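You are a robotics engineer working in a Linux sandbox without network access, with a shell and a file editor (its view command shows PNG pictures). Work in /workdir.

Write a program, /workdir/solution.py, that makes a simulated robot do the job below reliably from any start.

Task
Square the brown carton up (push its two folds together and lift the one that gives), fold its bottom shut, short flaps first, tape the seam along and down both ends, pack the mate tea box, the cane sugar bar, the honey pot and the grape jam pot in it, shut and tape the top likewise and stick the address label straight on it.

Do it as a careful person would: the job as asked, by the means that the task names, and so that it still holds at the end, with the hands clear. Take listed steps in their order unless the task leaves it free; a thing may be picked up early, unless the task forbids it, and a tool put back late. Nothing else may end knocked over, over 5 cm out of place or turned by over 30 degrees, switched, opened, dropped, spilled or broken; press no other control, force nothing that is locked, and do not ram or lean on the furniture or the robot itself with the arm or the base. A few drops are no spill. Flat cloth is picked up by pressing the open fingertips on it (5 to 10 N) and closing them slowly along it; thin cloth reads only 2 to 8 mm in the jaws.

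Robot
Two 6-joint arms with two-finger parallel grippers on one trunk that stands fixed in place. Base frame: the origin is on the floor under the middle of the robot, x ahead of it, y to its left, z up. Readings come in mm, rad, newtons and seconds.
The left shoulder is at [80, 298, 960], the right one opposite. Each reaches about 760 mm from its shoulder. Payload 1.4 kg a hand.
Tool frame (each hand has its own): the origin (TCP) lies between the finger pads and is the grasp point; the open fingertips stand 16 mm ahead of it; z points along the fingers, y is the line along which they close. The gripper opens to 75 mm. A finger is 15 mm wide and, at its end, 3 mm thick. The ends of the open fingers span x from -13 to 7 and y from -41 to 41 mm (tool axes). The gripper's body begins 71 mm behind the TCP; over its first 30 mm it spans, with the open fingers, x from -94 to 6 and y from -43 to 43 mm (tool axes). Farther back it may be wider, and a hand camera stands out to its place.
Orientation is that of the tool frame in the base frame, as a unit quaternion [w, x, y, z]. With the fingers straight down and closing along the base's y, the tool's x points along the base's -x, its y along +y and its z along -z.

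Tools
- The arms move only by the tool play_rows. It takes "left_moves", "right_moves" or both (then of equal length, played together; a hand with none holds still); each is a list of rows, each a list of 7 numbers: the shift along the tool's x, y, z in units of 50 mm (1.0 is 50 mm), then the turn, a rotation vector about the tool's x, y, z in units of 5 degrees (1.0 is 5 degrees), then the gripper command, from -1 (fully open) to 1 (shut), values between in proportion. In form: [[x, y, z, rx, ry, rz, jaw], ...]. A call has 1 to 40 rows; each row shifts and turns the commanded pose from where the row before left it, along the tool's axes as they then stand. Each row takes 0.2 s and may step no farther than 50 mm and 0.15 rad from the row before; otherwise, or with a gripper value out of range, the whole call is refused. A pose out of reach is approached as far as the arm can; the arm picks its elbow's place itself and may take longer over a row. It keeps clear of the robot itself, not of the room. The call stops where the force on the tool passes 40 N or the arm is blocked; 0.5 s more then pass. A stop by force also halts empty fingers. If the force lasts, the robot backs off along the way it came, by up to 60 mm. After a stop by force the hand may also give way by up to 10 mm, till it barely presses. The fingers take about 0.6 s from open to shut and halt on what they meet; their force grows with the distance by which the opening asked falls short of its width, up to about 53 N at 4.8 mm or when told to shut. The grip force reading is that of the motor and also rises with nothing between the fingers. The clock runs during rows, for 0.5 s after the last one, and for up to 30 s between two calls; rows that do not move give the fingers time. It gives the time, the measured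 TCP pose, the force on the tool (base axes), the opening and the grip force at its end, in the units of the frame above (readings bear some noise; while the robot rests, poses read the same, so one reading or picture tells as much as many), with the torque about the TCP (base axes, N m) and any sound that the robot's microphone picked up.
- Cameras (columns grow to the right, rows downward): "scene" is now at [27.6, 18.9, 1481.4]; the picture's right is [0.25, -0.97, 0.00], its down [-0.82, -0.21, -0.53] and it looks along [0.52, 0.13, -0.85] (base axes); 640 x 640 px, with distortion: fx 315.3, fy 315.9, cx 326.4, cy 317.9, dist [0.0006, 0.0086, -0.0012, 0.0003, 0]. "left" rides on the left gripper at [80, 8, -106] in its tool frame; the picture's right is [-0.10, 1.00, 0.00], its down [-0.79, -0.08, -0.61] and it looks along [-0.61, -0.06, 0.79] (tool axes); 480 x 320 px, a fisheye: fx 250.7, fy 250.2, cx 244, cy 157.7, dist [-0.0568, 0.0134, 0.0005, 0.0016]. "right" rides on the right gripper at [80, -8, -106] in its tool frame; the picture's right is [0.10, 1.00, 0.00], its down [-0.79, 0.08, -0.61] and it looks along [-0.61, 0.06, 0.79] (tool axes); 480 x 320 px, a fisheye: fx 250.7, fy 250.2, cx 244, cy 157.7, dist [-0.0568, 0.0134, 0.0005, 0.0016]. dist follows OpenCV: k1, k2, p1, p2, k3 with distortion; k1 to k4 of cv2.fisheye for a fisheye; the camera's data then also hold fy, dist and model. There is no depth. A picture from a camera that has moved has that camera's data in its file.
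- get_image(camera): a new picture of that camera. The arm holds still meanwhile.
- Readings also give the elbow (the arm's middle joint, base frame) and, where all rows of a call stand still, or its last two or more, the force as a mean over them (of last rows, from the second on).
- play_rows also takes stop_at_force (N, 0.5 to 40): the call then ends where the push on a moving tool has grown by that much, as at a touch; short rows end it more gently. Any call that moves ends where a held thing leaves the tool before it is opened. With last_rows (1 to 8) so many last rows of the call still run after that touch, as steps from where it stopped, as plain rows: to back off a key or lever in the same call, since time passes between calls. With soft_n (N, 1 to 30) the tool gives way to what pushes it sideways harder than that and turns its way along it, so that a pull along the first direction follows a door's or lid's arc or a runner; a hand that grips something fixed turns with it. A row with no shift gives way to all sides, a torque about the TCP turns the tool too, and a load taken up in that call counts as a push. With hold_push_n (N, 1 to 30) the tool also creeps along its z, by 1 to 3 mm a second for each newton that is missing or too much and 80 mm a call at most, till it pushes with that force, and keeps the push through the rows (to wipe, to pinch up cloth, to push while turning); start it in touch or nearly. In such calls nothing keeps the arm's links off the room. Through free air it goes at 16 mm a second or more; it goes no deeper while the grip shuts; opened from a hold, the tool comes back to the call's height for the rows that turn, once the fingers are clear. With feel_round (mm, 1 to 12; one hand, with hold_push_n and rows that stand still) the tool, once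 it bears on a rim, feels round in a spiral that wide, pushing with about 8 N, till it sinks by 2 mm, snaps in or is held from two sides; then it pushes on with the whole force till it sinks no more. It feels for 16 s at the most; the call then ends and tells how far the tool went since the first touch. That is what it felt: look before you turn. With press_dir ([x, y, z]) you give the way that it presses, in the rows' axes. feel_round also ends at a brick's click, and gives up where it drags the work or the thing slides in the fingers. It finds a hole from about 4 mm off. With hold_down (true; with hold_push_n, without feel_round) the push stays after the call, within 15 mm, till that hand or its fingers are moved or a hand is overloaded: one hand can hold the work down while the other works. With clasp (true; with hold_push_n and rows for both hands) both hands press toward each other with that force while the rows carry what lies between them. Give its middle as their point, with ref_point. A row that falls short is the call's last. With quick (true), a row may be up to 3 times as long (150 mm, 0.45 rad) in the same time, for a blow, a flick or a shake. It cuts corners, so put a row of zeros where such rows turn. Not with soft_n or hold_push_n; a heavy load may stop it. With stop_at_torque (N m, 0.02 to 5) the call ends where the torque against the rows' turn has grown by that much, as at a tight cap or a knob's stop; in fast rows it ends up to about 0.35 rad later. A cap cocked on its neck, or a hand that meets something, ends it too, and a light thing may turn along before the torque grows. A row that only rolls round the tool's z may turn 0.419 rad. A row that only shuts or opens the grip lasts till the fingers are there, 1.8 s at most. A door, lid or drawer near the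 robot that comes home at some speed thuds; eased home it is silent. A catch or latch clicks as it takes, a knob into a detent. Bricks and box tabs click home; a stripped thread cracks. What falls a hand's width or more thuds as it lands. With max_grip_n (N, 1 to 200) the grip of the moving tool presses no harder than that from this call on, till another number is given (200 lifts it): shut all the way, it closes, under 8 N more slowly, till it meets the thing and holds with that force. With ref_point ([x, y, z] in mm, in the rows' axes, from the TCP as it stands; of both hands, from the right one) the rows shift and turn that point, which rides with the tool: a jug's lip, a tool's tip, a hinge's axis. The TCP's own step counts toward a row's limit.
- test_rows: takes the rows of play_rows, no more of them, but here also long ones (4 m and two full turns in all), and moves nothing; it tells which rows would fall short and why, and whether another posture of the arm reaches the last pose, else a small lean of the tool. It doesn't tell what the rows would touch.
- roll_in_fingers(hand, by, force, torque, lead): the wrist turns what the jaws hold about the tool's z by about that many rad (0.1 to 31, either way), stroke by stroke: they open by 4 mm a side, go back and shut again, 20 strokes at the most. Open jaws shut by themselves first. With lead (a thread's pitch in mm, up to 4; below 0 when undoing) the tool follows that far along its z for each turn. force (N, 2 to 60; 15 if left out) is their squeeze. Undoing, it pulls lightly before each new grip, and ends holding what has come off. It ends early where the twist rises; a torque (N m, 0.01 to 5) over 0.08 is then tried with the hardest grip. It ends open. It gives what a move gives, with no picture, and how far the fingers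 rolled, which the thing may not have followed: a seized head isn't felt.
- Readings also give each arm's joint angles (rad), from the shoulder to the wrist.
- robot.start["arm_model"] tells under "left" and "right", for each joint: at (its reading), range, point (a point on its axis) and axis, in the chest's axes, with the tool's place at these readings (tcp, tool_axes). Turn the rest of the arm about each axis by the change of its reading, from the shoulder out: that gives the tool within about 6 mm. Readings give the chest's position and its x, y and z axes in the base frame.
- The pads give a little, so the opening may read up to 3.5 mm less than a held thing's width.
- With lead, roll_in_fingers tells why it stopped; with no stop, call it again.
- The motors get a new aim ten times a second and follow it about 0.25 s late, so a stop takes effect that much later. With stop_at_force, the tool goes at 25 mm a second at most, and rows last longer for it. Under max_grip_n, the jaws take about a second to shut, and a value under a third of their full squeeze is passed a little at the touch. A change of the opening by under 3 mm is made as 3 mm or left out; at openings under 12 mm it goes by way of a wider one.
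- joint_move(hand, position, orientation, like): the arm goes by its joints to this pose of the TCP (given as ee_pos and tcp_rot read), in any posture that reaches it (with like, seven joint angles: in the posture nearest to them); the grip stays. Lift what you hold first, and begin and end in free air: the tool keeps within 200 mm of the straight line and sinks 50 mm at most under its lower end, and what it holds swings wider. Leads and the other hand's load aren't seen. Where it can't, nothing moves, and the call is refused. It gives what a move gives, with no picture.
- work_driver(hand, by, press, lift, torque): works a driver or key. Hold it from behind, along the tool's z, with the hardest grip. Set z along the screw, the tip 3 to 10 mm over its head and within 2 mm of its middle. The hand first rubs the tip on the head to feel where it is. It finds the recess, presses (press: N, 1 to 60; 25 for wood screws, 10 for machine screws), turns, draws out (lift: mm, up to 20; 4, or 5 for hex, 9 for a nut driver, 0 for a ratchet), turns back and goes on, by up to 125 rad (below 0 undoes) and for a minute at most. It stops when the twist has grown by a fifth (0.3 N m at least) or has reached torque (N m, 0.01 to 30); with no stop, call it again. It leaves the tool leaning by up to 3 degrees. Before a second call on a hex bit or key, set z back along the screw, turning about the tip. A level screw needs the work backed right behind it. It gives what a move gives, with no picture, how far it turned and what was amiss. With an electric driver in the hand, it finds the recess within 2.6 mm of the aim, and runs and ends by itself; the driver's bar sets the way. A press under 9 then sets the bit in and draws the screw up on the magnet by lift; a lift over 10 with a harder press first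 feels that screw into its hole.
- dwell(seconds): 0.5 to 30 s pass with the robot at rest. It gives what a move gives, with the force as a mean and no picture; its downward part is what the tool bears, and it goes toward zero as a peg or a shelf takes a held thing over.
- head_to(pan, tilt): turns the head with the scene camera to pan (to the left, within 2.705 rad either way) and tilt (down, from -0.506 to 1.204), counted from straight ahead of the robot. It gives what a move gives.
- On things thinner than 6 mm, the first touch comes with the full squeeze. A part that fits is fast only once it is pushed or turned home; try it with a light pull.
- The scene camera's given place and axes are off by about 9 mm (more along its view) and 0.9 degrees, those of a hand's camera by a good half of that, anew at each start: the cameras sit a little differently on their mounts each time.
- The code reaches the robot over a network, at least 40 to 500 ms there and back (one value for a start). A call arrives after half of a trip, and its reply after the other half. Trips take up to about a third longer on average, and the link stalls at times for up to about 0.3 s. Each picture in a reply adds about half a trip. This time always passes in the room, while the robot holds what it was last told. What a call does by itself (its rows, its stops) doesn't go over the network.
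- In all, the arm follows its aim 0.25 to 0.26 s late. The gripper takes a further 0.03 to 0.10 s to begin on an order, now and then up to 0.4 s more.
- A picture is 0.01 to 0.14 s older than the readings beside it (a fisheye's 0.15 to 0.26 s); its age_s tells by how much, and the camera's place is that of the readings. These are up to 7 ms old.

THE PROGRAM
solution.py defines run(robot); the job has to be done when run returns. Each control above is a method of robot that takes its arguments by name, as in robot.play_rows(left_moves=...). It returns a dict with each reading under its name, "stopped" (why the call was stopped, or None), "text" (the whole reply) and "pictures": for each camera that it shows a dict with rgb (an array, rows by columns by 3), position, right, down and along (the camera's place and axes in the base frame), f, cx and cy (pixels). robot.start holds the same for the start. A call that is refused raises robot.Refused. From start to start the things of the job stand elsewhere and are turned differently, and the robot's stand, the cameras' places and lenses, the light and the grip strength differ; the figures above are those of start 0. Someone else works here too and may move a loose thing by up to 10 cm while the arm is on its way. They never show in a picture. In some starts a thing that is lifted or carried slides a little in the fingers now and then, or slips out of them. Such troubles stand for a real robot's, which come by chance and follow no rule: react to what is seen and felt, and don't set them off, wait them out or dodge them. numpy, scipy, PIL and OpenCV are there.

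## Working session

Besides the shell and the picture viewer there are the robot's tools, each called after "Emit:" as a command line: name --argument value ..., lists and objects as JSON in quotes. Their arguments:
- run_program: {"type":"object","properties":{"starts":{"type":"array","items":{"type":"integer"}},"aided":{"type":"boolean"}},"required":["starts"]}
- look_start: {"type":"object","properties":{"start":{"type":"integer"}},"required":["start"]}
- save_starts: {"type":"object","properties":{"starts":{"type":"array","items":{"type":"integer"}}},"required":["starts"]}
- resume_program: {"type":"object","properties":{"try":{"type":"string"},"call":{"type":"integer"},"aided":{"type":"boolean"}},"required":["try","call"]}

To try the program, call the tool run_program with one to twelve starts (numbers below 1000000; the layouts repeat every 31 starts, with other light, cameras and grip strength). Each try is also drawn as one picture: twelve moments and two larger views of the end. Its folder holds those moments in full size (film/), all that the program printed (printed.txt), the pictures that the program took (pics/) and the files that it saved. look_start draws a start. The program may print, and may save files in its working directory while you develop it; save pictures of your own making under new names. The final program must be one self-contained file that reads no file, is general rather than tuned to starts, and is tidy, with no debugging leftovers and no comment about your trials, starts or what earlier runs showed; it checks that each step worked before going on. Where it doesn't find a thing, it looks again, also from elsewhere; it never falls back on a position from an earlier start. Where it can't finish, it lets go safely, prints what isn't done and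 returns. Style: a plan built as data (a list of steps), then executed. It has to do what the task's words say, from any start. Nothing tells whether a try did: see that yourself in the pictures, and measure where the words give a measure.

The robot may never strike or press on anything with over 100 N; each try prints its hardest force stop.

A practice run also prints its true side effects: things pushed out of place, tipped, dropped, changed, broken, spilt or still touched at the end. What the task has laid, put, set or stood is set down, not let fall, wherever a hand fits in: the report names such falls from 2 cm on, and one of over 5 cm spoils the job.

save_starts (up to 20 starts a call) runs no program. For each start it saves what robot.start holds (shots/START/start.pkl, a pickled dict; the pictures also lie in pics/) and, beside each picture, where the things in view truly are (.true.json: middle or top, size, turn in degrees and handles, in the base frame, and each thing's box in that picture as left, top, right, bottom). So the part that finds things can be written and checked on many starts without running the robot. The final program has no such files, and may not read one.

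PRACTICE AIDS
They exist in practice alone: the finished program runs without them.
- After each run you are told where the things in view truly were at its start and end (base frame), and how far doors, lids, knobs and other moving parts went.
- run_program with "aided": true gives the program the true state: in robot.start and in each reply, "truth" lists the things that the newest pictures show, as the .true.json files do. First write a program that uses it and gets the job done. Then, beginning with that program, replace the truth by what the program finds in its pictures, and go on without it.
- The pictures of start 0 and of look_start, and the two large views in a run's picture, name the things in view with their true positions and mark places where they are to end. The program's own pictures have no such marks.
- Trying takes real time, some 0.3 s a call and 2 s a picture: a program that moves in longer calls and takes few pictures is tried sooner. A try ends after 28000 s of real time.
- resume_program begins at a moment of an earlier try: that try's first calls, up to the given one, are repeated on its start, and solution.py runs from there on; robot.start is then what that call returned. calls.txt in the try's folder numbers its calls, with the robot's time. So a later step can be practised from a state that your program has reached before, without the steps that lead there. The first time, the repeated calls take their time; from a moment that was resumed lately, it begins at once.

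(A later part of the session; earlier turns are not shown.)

```bash
cd /workdir; wc -l src/*.py dev/*.py; cat src/70_job.py
```

```text
   122 src/10_geometry.py
    44 src/15_camera.py
   216 src/20_arm.py
   195 src/30_motion.py
   131 src/40_things.py
   297 src/50_vision.py
    71 src/55_eyes.py
   252 src/60_plans.py
    88 src/62_gun_plans.py
   354 src/70_job.py
    18 dev/_m.py
     1 dev/_r.py
     5 dev/_t.py
    10 dev/_t2.py
     2 dev/all.py
    33 dev/base0.py
   137 dev/bot.py
    15 dev/cache.py
    14 dev/cal.py
    15 dev/ex1.py
    41 dev/ex_fold.py
    58 dev/ex_gun.py
    42 dev/ex_long.py
    40 dev/ex_turn.py
    22 dev/fake.py
     5 dev/film.py
   118 dev/harness.py
    77 dev/kin.py
    21 dev/kin0.py
    23 dev/lay.py
    53 dev/lib.py
    13 dev/mont.py
     7 dev/res.py
    15 dev/s1.py
    23 dev/show.py
    14 dev/sq.py
    18 dev/stiff.py
     6 dev/t.py
    29 dev/t1.py
    25 dev/t2.py
    22 dev/t3.py
    27 dev/t4.py
    38 dev/t5.py
    14 dev/t6.py
    25 dev/tr.py
    49 dev/vis.py
  2845 total
# ---------------------------------------------------------------- the job


class Job:
    """The steps of the job. Each looks at how things stand, does what is missing and checks it."""

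    def __init__(self, arms, eyes):
        self.arms, self.eyes = arms, eyes
        self.poses, self.carton = {}, None

    def around(self, *skip):
        return [solid for name, pose in self.poses.items() if name not in skip for solid in solids(name, pose)]

    def everything(self, *skip):
        return FLOOR + self.around(*skip) + (self.carton.boxes() if self.carton else [])

    def park(self):
        for hand in sorted(HANDS, key=lambda hand: -self.arms.tip(hand)[2]):
            self.arms.park(hand, self.everything())

    def look_at_carton(self, expected=None):
        self.carton = expected or self.carton
        self.park()
        self.carton = self.eyes.carton(self.carton)
        return self.carton

    def find_all(self, view):
        found = {name: look.find(view, *WORK_AREA) for name, look in LOOKS.items()}
        log("found", *["%s %.2f" % (name, shown) for name, (_, shown) in found.items()])
        poses = {name: pose for name, (pose, _) in found.items()}
        x, y, yaw = poses["flat"] = right_way_round(view, poses["flat"])
        self.poses = {name: pose for name, pose in poses.items() if name != "flat"} | {"leaflet": find_leaflet(view)}
        self.carton = lying(vec(x, y, 0) - heading(yaw) * WIDTH / 2, yaw, 2)
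        return poses

    def survey(self):
        arms, eyes = self.arms, self.eyes
        for hand in HANDS:
            arms.park(hand, UNKNOWN_ROOM)
        arms.call("head_to", **HEAD)
        views = [eyes.raw("scene")]
        poses = self.find_all(views[0])
        for hand in HANDS:
            for posture in SURVEY_POSTURES[hand]:
                arms.travel(hand, vec(*posture) * DEG, self.everything())
                views.append(eyes.raw(hand))
            arms.park(hand, self.everything())
        log("calibrated", eyes.calibrate(views, {name: poses[name] for name in LANDMARKS}))
        self.find_all(eyes.look())

    def pinch(self, *hands):
        self.arms.grip(0, *hands)
        if min(map(self.arms.opening, hands)) < 1:
            raise Trouble("the fingers missed the flap")

    def square_up(self):
        arms, flat, things = self.arms, self.carton, self.around()
        paths, states = sound(squaring_paths(flat, things), "square the carton up")
        stopper, lifter = "left", "right"

        def squeezing(step, force):
            carton = states[step]
            diagonal = unit(carton.axes @ (X * LENGTH + heading(carton.corner) * WIDTH))
            down = Z * (2 + force / 4)
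            return {stopper: loaded(stopper, paths[stopper].q[step], diagonal * vec(force, force, 0) - down),
                    lifter: loaded(lifter, paths[lifter].q[step] + trim * (step < 3), -diagonal * force)}

        def span():
            return norm(arms.tip(stopper) - arms.tip(lifter))

        def gives(force):
            before = span()
            arms.play(squeezing(3, force), 10)
            log("squeeze", force, before.round(1), span().round(1), arms.tip(lifter)[2].round())
            return before - span() > 3.5

        arms.begin({hand: path.q[0] for hand, path in paths.items()}, self.everything(), 0)
        arms.play({hand: loaded(hand, backed(hand, path.q[1], -Z * 8 * (hand == lifter)), -Z * 2) for hand, path in paths.items()}, 12)
        log("table", arms.tip(lifter)[2].round(1))
        ready = paths[lifter].q[1]
        trim = backed(lifter, ready, Z * (arms.tip(lifter) + 7 - place_of(lifter, ready))) - ready
        arms.play({lifter: ready + trim}, 8)
        for force in (1.5, 6):
            arms.play(squeezing(2, force), 7)
        if span() < LENGTH + WIDTH * np.cos(flat.corner * DEG) - 14:
            raise Trouble("a finger slid over the fold")
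        arms.play(squeezing(3, 7), 7)
        note("lifted")
        opened = flat.corner > 8 or any(map(gives, range(9, 28, 2)))
        rest = [squeezing(step, force) for step, force in enumerate((6, 5, 4, 4, 4, 1, 0, 0), 4)]
        for both in rest if opened else (squeezing(3, 3), squeezing(2, 0), squeezing(1, 0)):
            arms.play(both, 9)
        along = flat.axes[:, 0]
        note("left alone")
        arms.shift({stopper: Z * 70 - along * 20, lifter: Z * 70 + along * 15})
        if self.look_at_carton(states[-1]).corner < 35:
            raise Trouble("the carton fell flat again")

    def carry(self, path, states):
        arms, hand = self.arms, path.hand
        arms.begin({hand: path.q[0]}, self.everything(), 48)
        arms.play({hand: path.q[1]}, 12)
        self.pinch(hand)
        note("pinched")
        for q in path.q[2:-2]:
            arms.play({hand: loaded(hand, q, Z * 1.3)}, 14)
            note("c")
        note("carried")
        arms.play({hand: loaded(hand, path.q[-2], -Z)}, 6)
        note("down")
        arms.relax(hand)
        arms.grip(40, hand)
        arms.play({hand: path.q[-1]}, 12)
        self.look_at_carton(states[-1])

    def stand_bottom_up(self):
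        plan = standing_plan(self.carton, self.around())
        if plan[0] > 3.5:
            self.carry(*sound(dragging_plan(self.carton, self.around()), "turn the carton"))
            plan = standing_plan(self.carton, self.around())
        self.carry(*sound(plan, "stand the carton up"))
        if self.carton.axes[2, 2] < 0.95:
            raise Trouble("the carton does not stand")

    def reshape(self, paths, states):
        arms = self.arms
        arms.begin({hand: paths[hand].q[0] for hand in HANDS}, self.everything(), 44)
        arms.play({hand: paths[hand].q[1] for hand in HANDS}, 12)
        self.pinch(*HANDS)
        for step in range(1, len(states)):
            arms.play({hand: paths[hand].q[step + 1] for hand in HANDS}, 12)
            note("shape", states[step].corner)
        arms.relax(*HANDS)
        arms.grip(40, *HANDS)
        arms.play({hand: paths[hand].q[-1] for hand in HANDS}, 12)
        self.look_at_carton(states[-1])

    def true_up(self):
        """Card springs back, so the corners are bent well past square before the carton is left square."""
        tube, things = self.carton, self.around()

        def through(place, swing):
            bent = place.but(corner=152, axes=rot_z(swing) @ goal.axes)
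            return shaping_paths([tube] + slid(tube, bent) + slid(bent, goal.but(corner=86)), things)

        goal = self.closing_place()
        plans = (through(place, swing) for place in (goal, tube) for swing in (-40, -55, -25))
        self.reshape(*sound(cheapest(plans, 4), "true the carton up"))

    def closing_place(self):
        things = self.around()
        places = closing_places(things, 90 * (self.carton.centre[2] < 830), self.carton.centre)
        plans = ((long_flap_paths(place, FLOOR + things)[0] + tight(place.room(things)), place) for place in places)
        return sound(cheapest(plans, 3.5, 12), "fold the flaps")[0]

    def fold_short_flaps(self):
        arms, carton = self.arms, self.carton
        paths, = sound(short_flap_paths(carton, FLOOR + self.around(), 135), "fold the short flaps")
        arms.begin({hand: paths[hand].q[0] for hand in HANDS}, self.everything(), 44)
        arms.play({hand: paths[hand].pushing[1:] for hand in HANDS}, 10)
        note("short")
        arms.play({hand: paths[hand].q[-2:3:-1] for hand in HANDS}, 10)
        arms.shift(dict.fromkeys(HANDS, Z * 75))
        if min(self.look_at_carton(carton.folded({0: 78, 1: 78})).upper[:2]) < 60:
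            raise Trouble("a short flap stands open")

    def fold_long_flaps(self):
        arms, carton = self.arms, self.carton
        bridge, turn, push = sound(long_flap_paths(carton, FLOOR + self.around()), "fold the long flaps")
        away = carton.wall(3)[1]

        def turning(step, force=vec(0, 0, -6)):
            return loaded("left", turn.q[step + 1], force)

        arms.begin({"left": turn.q[0]}, self.everything(), 44)
        arms.play({"left": turn.q[1]}, 12)
        self.pinch("left")
        arms.travel("right", bridge.q[0], self.everything(), 10)
        arms.play({"right": [bridge.q[1]] + [loaded("right", q, -Z * 4, vec(-45, 0, -30)) for q in bridge.q[2:4]]}, 10)
        note("bridge")
        arms.play({"left": [turning(step) for step in range(4)]}, 8)
        note("42")
        arms.play({"right": bridge.q[4]}, 12)
        arms.play({"left": turning(4)}, 8)
        note("50")
        self.carton = carton.folded({0: 90, 1: 90, 2: 50})
        arms.travel("right", push.q[0], self.everything(), 0)
        arms.play({"right": push.q[1]}, 10)
        pushes = [loaded("right", q, -carton.flap(3, max(0, angle - 15 * (angle < 80)))[2] * force)
                  for q, (angle, _, force) in zip(push.q, SECOND_FLAP)]
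        holds = [turning(4, away * 0.6 * force * np.cos(angle * DEG) - Z * 6) for angle, _, force in SECOND_FLAP]
        arms.play({"right": pushes[2:], "left": holds[2:]}, 8)
        arms.play({"left": [turning(5, -Z * 3), turning(6, -Z * 3)]}, 8)
        note("68")
        arms.play({"left": [turn.q[6], turn.q[5], turn.q[4]]}, 8)
        arms.play({"right": [push.q[7], push.q[6], backed("right", push.q[5], Z * 20), backed("right", push.q[5], Z * 70)]}, 10)
        arms.relax("left")
        arms.grip(26, "left")
        arms.shift({"left": carton.flap(2, 42)[1] * 15 - arms.pose("left")[1][:, 2] * 40 + Z * 15})
        if min(self.look_at_carton(carton.folded({0: 87, 1: 87, 2: 40, 3: 48})).upper[2:]) < 25:
            raise Trouble("a long flap stands open")

    def slide_to(self, goal, flaps):
        self.carry(*sound(carrying_path(self.carton, goal, self.around(), flaps, 0), "slide the carton"))

    def turn_for_taping(self):
        self.slide_to(*sound(taping_place(self.carton, self.around()), "tape the carton"), [2, 3])

    def take_gun(self, grip):
        arms = self.arms
        path = gun_path(grip, self.poses["gun"], self.everything("gun"))
        arms.begin({"right": path.q[0]}, self.everything(), 56)
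        arms.play({"right": path.q[1:]}, 12)
        arms.settle({"right": path.q[-1]}, 2.5)
        arms.grip(0, "right")
        log("gun", arms.opening("right"), arms.tip("right", grip.at) - level_gun(self.poses["gun"])[0])
        if not 17 < arms.opening("right") < 27:
            raise Trouble("the fingers missed the tape gun")
        arms.load["right"] = grip
        del self.poses["gun"]
        arms.play({"right": path.q[1::-1]}, 12)

    def lay_gun(self, pose):
        arms = self.arms
        path = gun_path(arms.load["right"], pose, self.everything())
        arms.begin({"right": path.q[0]}, self.everything())
        arms.play({"right": [path.q[1], backed("right", path.q[2], -Z * 2)]}, 8)
        point, axes = arms.tip("right", arms.load["right"].at), arms.pose("right")[1] @ arms.load["right"].axes.T
        self.poses["gun"], arms.load["right"] = vec(*(point + axes @ HUB)[:2], bearing(axes[:, 0])), None
        arms.play({"right": path.q[2]}, 6)
        arms.relax("right")
        arms.grip(56, "right")
        arms.play({"right": path.q[1::-1]}, 15)

    def turn_gun(self):
        self.gun_home = self.poses["gun"]
        pose, = sound(regrip_pose(self.gun_home, self.everything("gun")[1:]), "turn the tape gun")
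        self.take_gun(CARRYING_GRIP)
        self.lay_gun(pose)
        self.gun_ready = pose

    def ready_gun(self):
        self.take_gun(TAPING_GRIP)

    def tape(self):
        arms, carton, grip = self.arms, self.carton, TAPING_GRIP
        stroke, across, beside = sound(taping_paths(carton, FLOOR + self.around()), "tape the seam")
        pitches, along = stroke.pitches, carton.axes[:, 0]

        def roller():
            return (arms.tip("right", grip.at) - carton.centre) @ carton.axes

        def holding(q, force, against=0):
            inward = unit((carton.centre - place_of("left", q)) * vec(1, 1, 0))
            return loaded("left", q, (inward / 5 - Z) * force - along * against)

        def roll(x, z, pitch, push=vec(0, 0, 0), hold=None):
            """Moves the roller while the left hand holds the carton against its push; gives its place and what was heard."""
            q = inverse("right", carton.place(x, 0, z), gun_axes(carton, pitch) @ grip.axes, grip.at)[0]
            paths = {"right": loaded("right", q, carton.axes @ push, grip.at)}
            arms.play(paths if hold is None else paths | {"left": holding(hold, 15, push[0])}, 7)
            log("#%d" % SPY.n, "roll", (round(x), round(z), round(pitch)), roller().round(), (arms.push("right", grip.at) @ carton.axes).round(), arms.reply.get("heard", ""))
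            if norm(roller() - vec(x, 0, z)) > 20:
                raise Trouble("the roller left its track")
            return roller()[0], roller()[2], arms.reply.get("heard", "")

        arms.begin({"left": across.q[0]}, self.everything(), FULL_OPENING)
        arms.play({"left": across.q[1]}, 12)
        for q, opening, force in zip(across.q[2:], (58, 44), (8, 15)):
            arms.asked["left"] = opening
            arms.play({"left": holding(q, force)}, 8)
        note("held")
        self.carton, hold = carton.folded(dict.fromkeys(range(4), 90)), across.q[3]
        arms.travel("right", stroke.q[0], self.everything())
        arms.play({"right": stroke.q[1]}, 12)
        x, _, _ = roll(END + ROLLER - 4, TOP - TAIL, pitches[2], -X / 2)
        for force in (3, 6):
            x, _, _ = roll(x, TOP - TAIL, pitches[2], -X * force, hold)
        sounds = ""
        for z in np.linspace(TOP - TAIL, TOP - 10, 4)[1:]:
            x, _, heard = roll(x, z, pitches[2], Z - X * 6, hold)
            sounds += heard
        note("up")
        if "rip" not in sounds:
            raise Trouble("the tape did not take hold")
        edge = x - 5
        roll(x, TOP + 3, pitches[3], -X * 2, hold)
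        roll(edge, TOP + ROLLER + 4, pitches[3] - 3, -X, hold)
        roll(edge - 16, TOP + ROLLER - 2, pitches[4], -X - Z, hold)
        _, z, _ = roll(edge - 18, TOP + ROLLER - 4, pitches[4], -X / 2 - Z * 2.5, hold)
        for x in (edge - 20, 75, 52, 30):
            _, z, _ = roll(x, z, pitches[5], -Z * 6 - X, hold)
        arms.relax("left")
        arms.shift({"left": Z * 60 - along * 40})
        arms.park("left", self.everything())
        note("left off")
        for x in (0, -35, -70):
            _, z, _ = roll(x, z, np.interp(x, (-END + 10, -40, 40), pitches[7:4:-1]), -Z * 5 - X)
        arms.travel("left", beside.q[0], self.everything(), 0)
        hold = beside.q[1]
        arms.play({"left": [hold, holding(hold, 6)]}, 8)
        _, z, _ = roll(-END + 14, z, pitches[7], -Z * 5 - X, hold)
        note("beside")
        roll(-END - 4, z + 2, pitches[8], -X - Z, hold)
        roll(-END - ROLLER - 6, z - 4, pitches[8], -X, hold)
        x, _, _ = roll(-END - ROLLER + 2, TOP - 16, pitches[9], -Z, hold)
        for z, force in zip(np.linspace(TOP - 16, TOP - TAIL, 4), (4, 6, 6, 6)):
            x, _, _ = roll(x, z, pitches[9], X * force - Z, hold)
        note("down")
        for pitch in np.arange(pitches[9] + 8, pitches[10] + 17, 6):
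            x, _, heard = roll(x, TOP - TAIL, pitch, X * 6 - Z, hold)
            if "snap" in heard:
                break
        else:
            raise Trouble("the tape was not cut")
        roll(x - 14, TOP - TAIL, pitch, hold=hold)
        arms.relax(*HANDS)
        arms.shift({"left": Z * 50, "right": Z * 15 - along * 25})
        arms.travel("right", stroke.q[-1], self.everything())

    def upend(self):
        arms = self.arms
        paths, states = sound(upending_plan(self.carton, self.around()), "turn the carton over")
        walls, trim = facing_flaps(states[-1], 1), dict.fromkeys(HANDS, vec(0, 0, 0))

        pads = {hand: TIP + Y * FULL_OPENING / 2 * np.sign(forward(hand, paths[hand].q[2])[1][:, 1] @ states[0].wall(walls[hand])[1])
                for hand in HANDS}

        def clasp(step, force, lift):
            """Soft wrists buckle under a hard squeeze, so it is light and the hands are kept opposite each other."""
            goals = {hand: paths[hand].q[step + 2] for hand in HANDS}
            normals = {hand: states[step].wall(walls[hand])[1] for hand in HANDS}
            arms.play({hand: loaded(hand, backed(hand, q, trim[hand]), Z * lift - normals[hand] * force, pads[hand])
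                       for hand, q in goals.items()}, 10)
            for hand, q in goals.items():
                miss = place_of(hand, q) - arms.tip(hand)
                trim[hand] = trim[hand] + (miss - normals[hand] * (miss @ normals[hand])) * 0.4 * (lift > 0)
            rel("clasp %d %s %s" % (step, *[(arms.tip(h) - place_of(h, q)).round() for h, q in goals.items()]))
            if norm(arms.tip("left", pads["left"]) - arms.tip("right", pads["right"])) < WIDTH - 10:
                raise Trouble("the carton slipped from between the hands")

        arms.begin({hand: paths[hand].q[0] for hand in HANDS}, self.everything(), FULL_OPENING)
        arms.play({hand: paths[hand].q[1] for hand in HANDS}, 12)
        arms.settle({hand: paths[hand].q[1] for hand in HANDS}, 2.5)
        last = len(states) - 1
        for stage in [(0, 1, 0), (0, 5.5, 0)] + [(step, 5.5, 0.65 * (step < 7)) for step in range(1, last)] + [(last, 5.5, -1), (last, 0, 0)]:
            clasp(*stage)
        arms.play({hand: paths[hand].q[-2:] for hand in HANDS}, 12)
        self.look_at_carton(states[-1])

    def turn_over(self):
        self.carton = self.carton.folded(dict.fromkeys(range(4), 90)).half_round(0)
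        self.upend()
        self.carry(*sound(righting_plan(self.carton, self.around()), "set the carton on its bottom"))
```

```bash
cd /workdir; cat src/60_plans.py
```

```text
# ---------------------------------------------------------------- ways of handling the carton

FLOOR = [Box((750, 0, TABLE - 40), (940, 1500, 80), work=TIPS)]
UNKNOWN_ROOM = [Box((750, 0, TABLE), (940, 1500, 160)), Box((900, 0, 870), (440, 1000, 280))]


def worst(paths):
    return max(path.strain for path in paths)


def effort(paths):
    return sum(path.strain + path.cost for path in paths)


def tight(gap, roomy=25):
    """The strain of a carried thing that passes another at this distance."""
    return strain(90, gap, roomy)


def hands_for(first, second):
    """Which of two places each hand takes: the left one takes that which lies farther to the left."""
    return dict(zip(HANDS, (0, 1) if first[1] > second[1] else (1, 0)))


def pinch_station(carton, index, obstacles, tilts, places, away=0, skip=(), ways=(0.5,)):
    """The station of a hand that pinches an upper flap, or that stands `away` from it, ready to slide on."""
    tilt, roll, place, way = grid(tilts, (0, 180), places, ways)
    hinge, along, normal = carton.flap(index, carton.upper[index])
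    edge = np.cross(normal, along)
    axes = np.column_stack([edge, normal, along]) @ pointing(0, tilt, 0, roll)
    return (hinge + along * 50 + edge * place[:, None] + unit(along - (along + axes[:, :, 2]) * way[:, None]) * away, axes,
            obstacles + carton.boxes(skip=skip), abs(tilt) / 200 + abs(place) / 200)


def pinch_stations(cartons, index, obstacles, tilts, places, ways=(0.5,)):
    """Stations for a hand that slides on to an upper flap, holds it through these states and slides off it."""
    return [pinch_station(carton, index, obstacles, tilts, places, away, ways=ways)
            for carton, away in [(cartons[0], 52)] + [(carton, 0) for carton in cartons] + [(cartons[-1], 52)]]


SQUARING = (2, 2, 2, 24, 45, 62, 76, 90, 106, 85, 65, 50)


def squaring_paths(flat, obstacles):
    """The left hand stops the first fold while the right one lifts the second and pushes it over."""
    along, yaw = flat.axes[:, 0], bearing(flat.axes[:, 0])
    front = flat.wall(3)[0] - along * 8
    states = [lying(front, yaw, corner) for corner in np.maximum(SQUARING, flat.corner)]
    lean, roll, more = grid(range(-45, 46, 15), (90, 270), (-20, -10, 0, 10))
    dislike = abs(lean) / 100 + abs(more) / 20
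    options = []
    for offset in (0, -30, 30):
        stations = {hand: [] for hand in HANDS}
        for step, carton in enumerate(states):
            gap, high = {0: (20, 75), 1: (20, 0), len(states) - 1: (22, 12)}.get(step, (0, 0))
            aside, lower = carton.axes[:, 2] * offset + Z * high, 14 * min(1, carton.corner / 90) ** 2
            first = front - along * (LENGTH / 2 + 3 + 1.5 * high * (step > 0)) + aside
            second = carton.wall(0)[0] + carton.axes @ heading(carton.corner) * (WIDTH / 2 - lower) + aside + Z
            second += along * (gap + max(0, lower * np.cos(carton.corner * DEG)))
            panels = lying(front, yaw, min(carton.corner, 85)).boxes(work=range(12), by=FINGERS)
            stations["left"].append((first, pointing(yaw, 34 + more, lean, roll), FLOOR + obstacles + panels, dislike))
            stations["right"].append((second, pointing(yaw + 180, 30 - carton.corner / 12 + more, lean, roll),
                                      FLOOR + obstacles + carton.boxes(work=range(12), by=FINGERS), dislike))
        paths = {"left": Path("left", stations["left"], roomy=14, rigid=True)}
        paths["right"] = Path("right", [(point, axes, near + [paths["left"].balls(2)], dislike)
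                                        for point, axes, near, dislike in stations["right"]], roomy=14)
        options.append((effort(paths.values()) + abs(offset) / 100, paths))
    return *min(options, key=lambda option: option[0]), states


def carrying_path(tube, goal, obstacles, flaps, above):
    """One hand pinches one of these flaps and carries the carton to its goal."""
    states = carried(tube, goal.but(corner=tube.corner), above)
    options = []
    for index in flaps:
        places = range(-90, 91, 30) if index > 1 else (-50, -25, 0, 25, 50)
        stations = pinch_stations(states, index, FLOOR + obstacles, range(-90, 91, 10), places, (0.45, 0.95))
        options += [Path(hand, stations, 36, rigid=True, roomy=14) for hand in HANDS]
    path = min(options, key=lambda option: effort([option]))
    return effort([path]) + tight(min(carton.room(obstacles) for carton in states[2:]) + 3), path, states


def facing_flaps(carton, pair):
    """The short (0) or long (1) flap that each hand works on."""
    return {hand: 2 * pair + k for hand, k in hands_for(carton.wall(2 * pair)[0], carton.wall(2 * pair + 1)[0]).items()}


def shaping_paths(states, obstacles):
    """Each hand pinches a short flap, and together they take the carton through these states."""
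    flaps = facing_flaps(states[-1], 0)
    stations = {hand: pinch_stations(states, flaps[hand], FLOOR + obstacles, range(-60, 61, 15), (-48, -24, 0, 24, 48))
                for hand in HANDS}
    paths = pair_paths(stations, opening=36, rigid=True, roomy=16)
    return effort(paths.values()) + tight(min(carton.room(obstacles) for carton in states[1:]) + 3), paths, states


def clasping_paths(first, goal, obstacles):
    """Both hands press the pad of one finger on a long wall near its end, and swing the carton on to its end."""
    spot = vec(86 * goal.axes[2, 0], 0, 0)
    states, stations = tumbled(first, goal, spot, 72), {}
    slant, swing, roll, part = grid((40, 47, 54), range(-90, -44, 5), (90, 270), (0.75, 0.9))
    stops = [(first, 35), (first, 12)] + [(state, 0) for state in states] + [(goal, 12), (goal, 35)]
    for hand, index in facing_flaps(goal, 1).items():
        stations[hand] = []
        for carton, gap in stops:
            middle, normal, _ = carton.wall(index)
            turn = crosswise(carton) * (swing + part * min(np.arccos(min(1, -carton.axes[2, 2])) / DEG, 72))[:, None]
            axes = from_rotvec(turn * DEG) @ pointing(bearing(-normal), slant, 0, roll)
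            inward = axes[:, :, 1] * -np.sign(axes[:, :, 1] @ normal)[:, None]
            point = middle + carton.axes @ spot + normal * (CARD / 2 + gap) + inward * FULL_OPENING / 2
            stations[hand].append((point, axes, FLOOR + obstacles + carton.boxes(work=[index], by=8), abs(slant - 50) / 30 + (1 - part) * 3))
    paths = pair_paths(stations, opening=FULL_OPENING, rigid=True, roomy=14, stride=50)
    return effort(paths.values()) + tight(min(carton.room(obstacles) for carton in states[1:]) + 3), paths, states


def quarter_turned(carton, x, y, yaw):
    """The carton at this place after a quarter turn that takes its upper side away from the robot."""
    across = crosswise(carton)
    return carton.but(centre=vec(x, y, 0), axes=rot_z(yaw + 90 - bearing(across)) @ from_rotvec(across * 90 * DEG) @ carton.axes).rested()


def upending_plan(carton, things):
    goals = [quarter_turned(carton, *place) for place in zip(*grid(range(520, 561, 20), range(-80, 81, 20), range(-40, 1, 10)))]
    goals.sort(key=lambda goal: tight(goal.room(things), 70) + norm((goal.centre - carton.centre)[:2]) / 200
               + norm(crosswise(goal) - crosswise(carton)))
    return cheapest((clasping_paths(carton, goal, things) for goal in goals), 3, 10)


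def righting_path(first, goal, obstacles):
    """One hand pinches the uppermost flap of the carton that stands on its end, and rolls it on to its bottom."""
    index = int(first.axes[2, 0] < 0)
    states = tumbled(first, goal, (first.flap(index, 0)[0] - first.centre) @ first.axes, 36)
    states = [state.folded({index: np.interp(state.axes[2, 2], (0, 0.6, 0.9), (0, -20, 0))}) for state in states]
    stations = pinch_stations(states, index, FLOOR + obstacles, range(-90, 91, 10), (-50, -25, 0, 25, 50), (0.45, 0.95))
    path = min((Path(hand, stations, 36, rigid=True, roomy=14) for hand in HANDS), key=lambda option: effort([option]))
    return effort([path]) + tight(min(carton.room(obstacles) for carton in states[1:]) + 3), path, states


def righting_plan(carton, things):
    goals = [quarter_turned(carton, *place) for place in zip(*grid(range(480, 541, 20), range(-100, 61, 20), range(-65, -24, 10)))]
    goals.sort(key=lambda goal: tight(goal.room(things), 70) + norm(goal.centre[:2] - vec(480, -20)) / 200
               + crosswise(goal)[1] / 2)
    return cheapest((righting_path(carton, goal, things) for goal in goals), 3, 20)


def slid(first, last):
    """The states of the standing carton as it slides from one place to another."""
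    yaw, swing = bearing(first.axes[:, 0]), wrap(bearing(last.axes[:, 0]) - bearing(first.axes[:, 0]), 180)
    steps = int(max(abs(swing) / 18, norm(last.centre - first.centre) / 60, abs(last.corner - first.corner) / 22)) + 2
    return [first.but(centre=first.centre + (last.centre - first.centre) * vec(part, part, 0), axes=rot_z(yaw + swing * part),
                      corner=first.corner + (last.corner - first.corner) * part) for part in np.linspace(0, 1, steps)[1:]]


def short_flap_paths(carton, obstacles, deepest):
    """Both hands push the short flaps in, each with the pad of its outer finger."""
    angles = [0, 0] + list(np.linspace(15, deepest, 9))
    gaps = [0, 10] + [0] * 9
    flaps, stations = facing_flaps(carton, 0), {}
    tilt, lean, roll = grid(range(-30, 41, 10), range(-30, 31, 10), (90, 270))
    for hand, index in flaps.items():
        inward = -carton.wall(index)[1]
        axes = pointing(bearing(inward), tilt, lean, roll)
        ahead = axes[:, :, 1] * np.sign(axes[:, :, 1] @ inward)[:, None] * 22
        stations[hand] = []
        for step, (angle, gap) in enumerate(zip(angles, gaps)):
            now = carton.folded({0: angle, 1: angle})
            hinge, along, normal = now.flap(index, angle)
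            point = hinge + along * 58 + normal * (2 + gap) if step else hinge + along * 100 + normal * 14
            stations[hand].append((point + ahead, axes, obstacles + now.boxes(skip=[4 + index]),
                                   (lean / 20) ** 2 * 0.2 + ((tilt - angle / 4) / 20) ** 2 * 0.3))
    paths = pair_paths(stations, opening=44, roomy=10)
    for hand, path in paths.items():
        path.pushing = np.array([loaded(hand, q, -2 * carton.flap(flaps[hand], angle)[2] * (angle > 0))
                                 for q, angle in zip(path.q, angles)])
    return effort(paths.values()), paths


FIRST_FLAP = (0, 0, 15, 30, 42, 50, 60, 68)
SECOND_FLAP = ((0, 30, 0), (0, 8, 0), (3, 0, 4), (12, 0, 7), (25, 0, 7), (40, 0, 6), (55, 0, 6), (70, 0, 6), (85, 0, 6),
               (92, 0, 7))


def long_flap_paths(carton, obstacles):
    """One hand turns the first long flap while the other keeps both short ones down and then pushes the second."""
    turner, helper, first, second = "left", "right", 2, 3
    away, level = carton.wall(second)[1], carton.folded({0: 90, 1: 90})
    lean, swing = grid((0, -8, -16), (-10, 0, 10))
    axes = pointing(bearing(-carton.axes[:, 0]) + swing, 46, lean, 180)
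    point = carton.place(-63, -swing, HEIGHT / 2 - 10)
    bridge = Path(helper, [(point + away * aside + Z * high, axes, obstacles, abs(lean + 8) / 30 + abs(swing) / 15)
                           for aside, high in ((0, 110), (0, 35), (0, 0), (20, 0), (30, 110))], 10, rigid=True)
    stations = []
    for step, angle in enumerate(FIRST_FLAP, -1):
        near = [bridge.balls(3)] if step < 4 else []
        near += [level.folded({second: a}).boxes()[4 + second] for a in (20, 40, 60, 80)] * (step == 4)
        now = level.folded({first: angle, second: 90 * (step > 4)})
        stations.append(pinch_station(now, first, obstacles + near, range(50, 81, 5), (-95, -85), 52 * (step < 0), [4 + first]))
    turn = Path(turner, stations, 6, rigid=True, roomy=10)
    tilt, lean, roll, place = grid((30, 45, 60), range(-45, 46, 15), range(0, 360, 45), range(-60, 61, 30))
    axes, stations = pointing(bearing(-away), tilt, lean, roll), []
    for angle, gap, _ in SECOND_FLAP:
        now = level.folded({first: 50, second: angle})
        hinge, along, normal = now.flap(second, angle)
        point = hinge + along * 62 + normal * (2 + gap) + carton.axes[:, 0] * place[:, None]
        stations.append((touching(point, normal, axes), axes, obstacles + [turn.balls(5)] + now.boxes(work=[4 + second]),
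                         (lean / 30) ** 2 * 0.2 + ((tilt - 45) / 20) ** 2 * 0.3 + abs(place) / 200))
    push = Path(helper, stations, 0, rigid=True, roomy=10)
    return effort([bridge, turn, push]), bridge, turn, push


def cheapest(options, good, tries=99):
    """The first plan that costs no more than `good`, else the best of those tried."""
    best = None
    for _, plan in zip(range(tries), options):
        best = plan if best is None or plan[0] < best[0] else best
        if best[0] <= good:
            break
    return best


def sound(plan, what):
    if plan[0] > 20:
        raise Trouble(f"there is no room or reach to {what}")
    return plan[1:]


def closing_places(things, lower, near):
    """Places where the flaps can be folded, the roomiest and nearest first."""
    places = [standing(x, y, yaw, lower=[lower] * 4) for x, y, yaw in
              zip(*grid(range(420, 501, 20), range(-70, 111, 30), (-64, -72)))]
    return sorted(places, key=lambda place: tight(place.room(things), 70) + norm((place.centre - near)[:2]) / 400
                  + norm(place.centre[:2] - vec(460, -10)) / 200)


def standing_plan(tube, things):
    """Stands the lying tube bottom up, if possible where its flaps can be folded."""
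    goals = closing_places(things, 0, tube.centre)[:12:3] + [standing(*tube.centre[:2], bearing(tube.axes[:, 0]))]
    return cheapest((carrying_path(tube, goal, things, [2], 15) for goal in goals), 3)


def dragging_plan(tube, things):
    """Drags the lying tube round until the left hand can stand it up."""
    places = [tube.but(centre=vec(x, y, tube.centre[2]), axes=rot_z(bearing(vec(x, y, 0) - arm_base("left")) - by) @ rot_x(90))
              for x, y, by in zip(*grid(range(450, 601, 30), range(-150, 61, 30), (14, 24)))]
    places.sort(key=lambda place: tight(place.room(things), 50) + norm(place.centre - tube.centre) / 150
                + norm(place.axes - tube.axes).sum() / 3)

    def plan(place):
        cost, *rest = carrying_path(tube, place, things, [0, 1], 2)
        return (cost + (cost < 20 and standing_plan(place, things)[0] / 2), *rest)

    return cheapest(map(plan, places), 4, 14)
```

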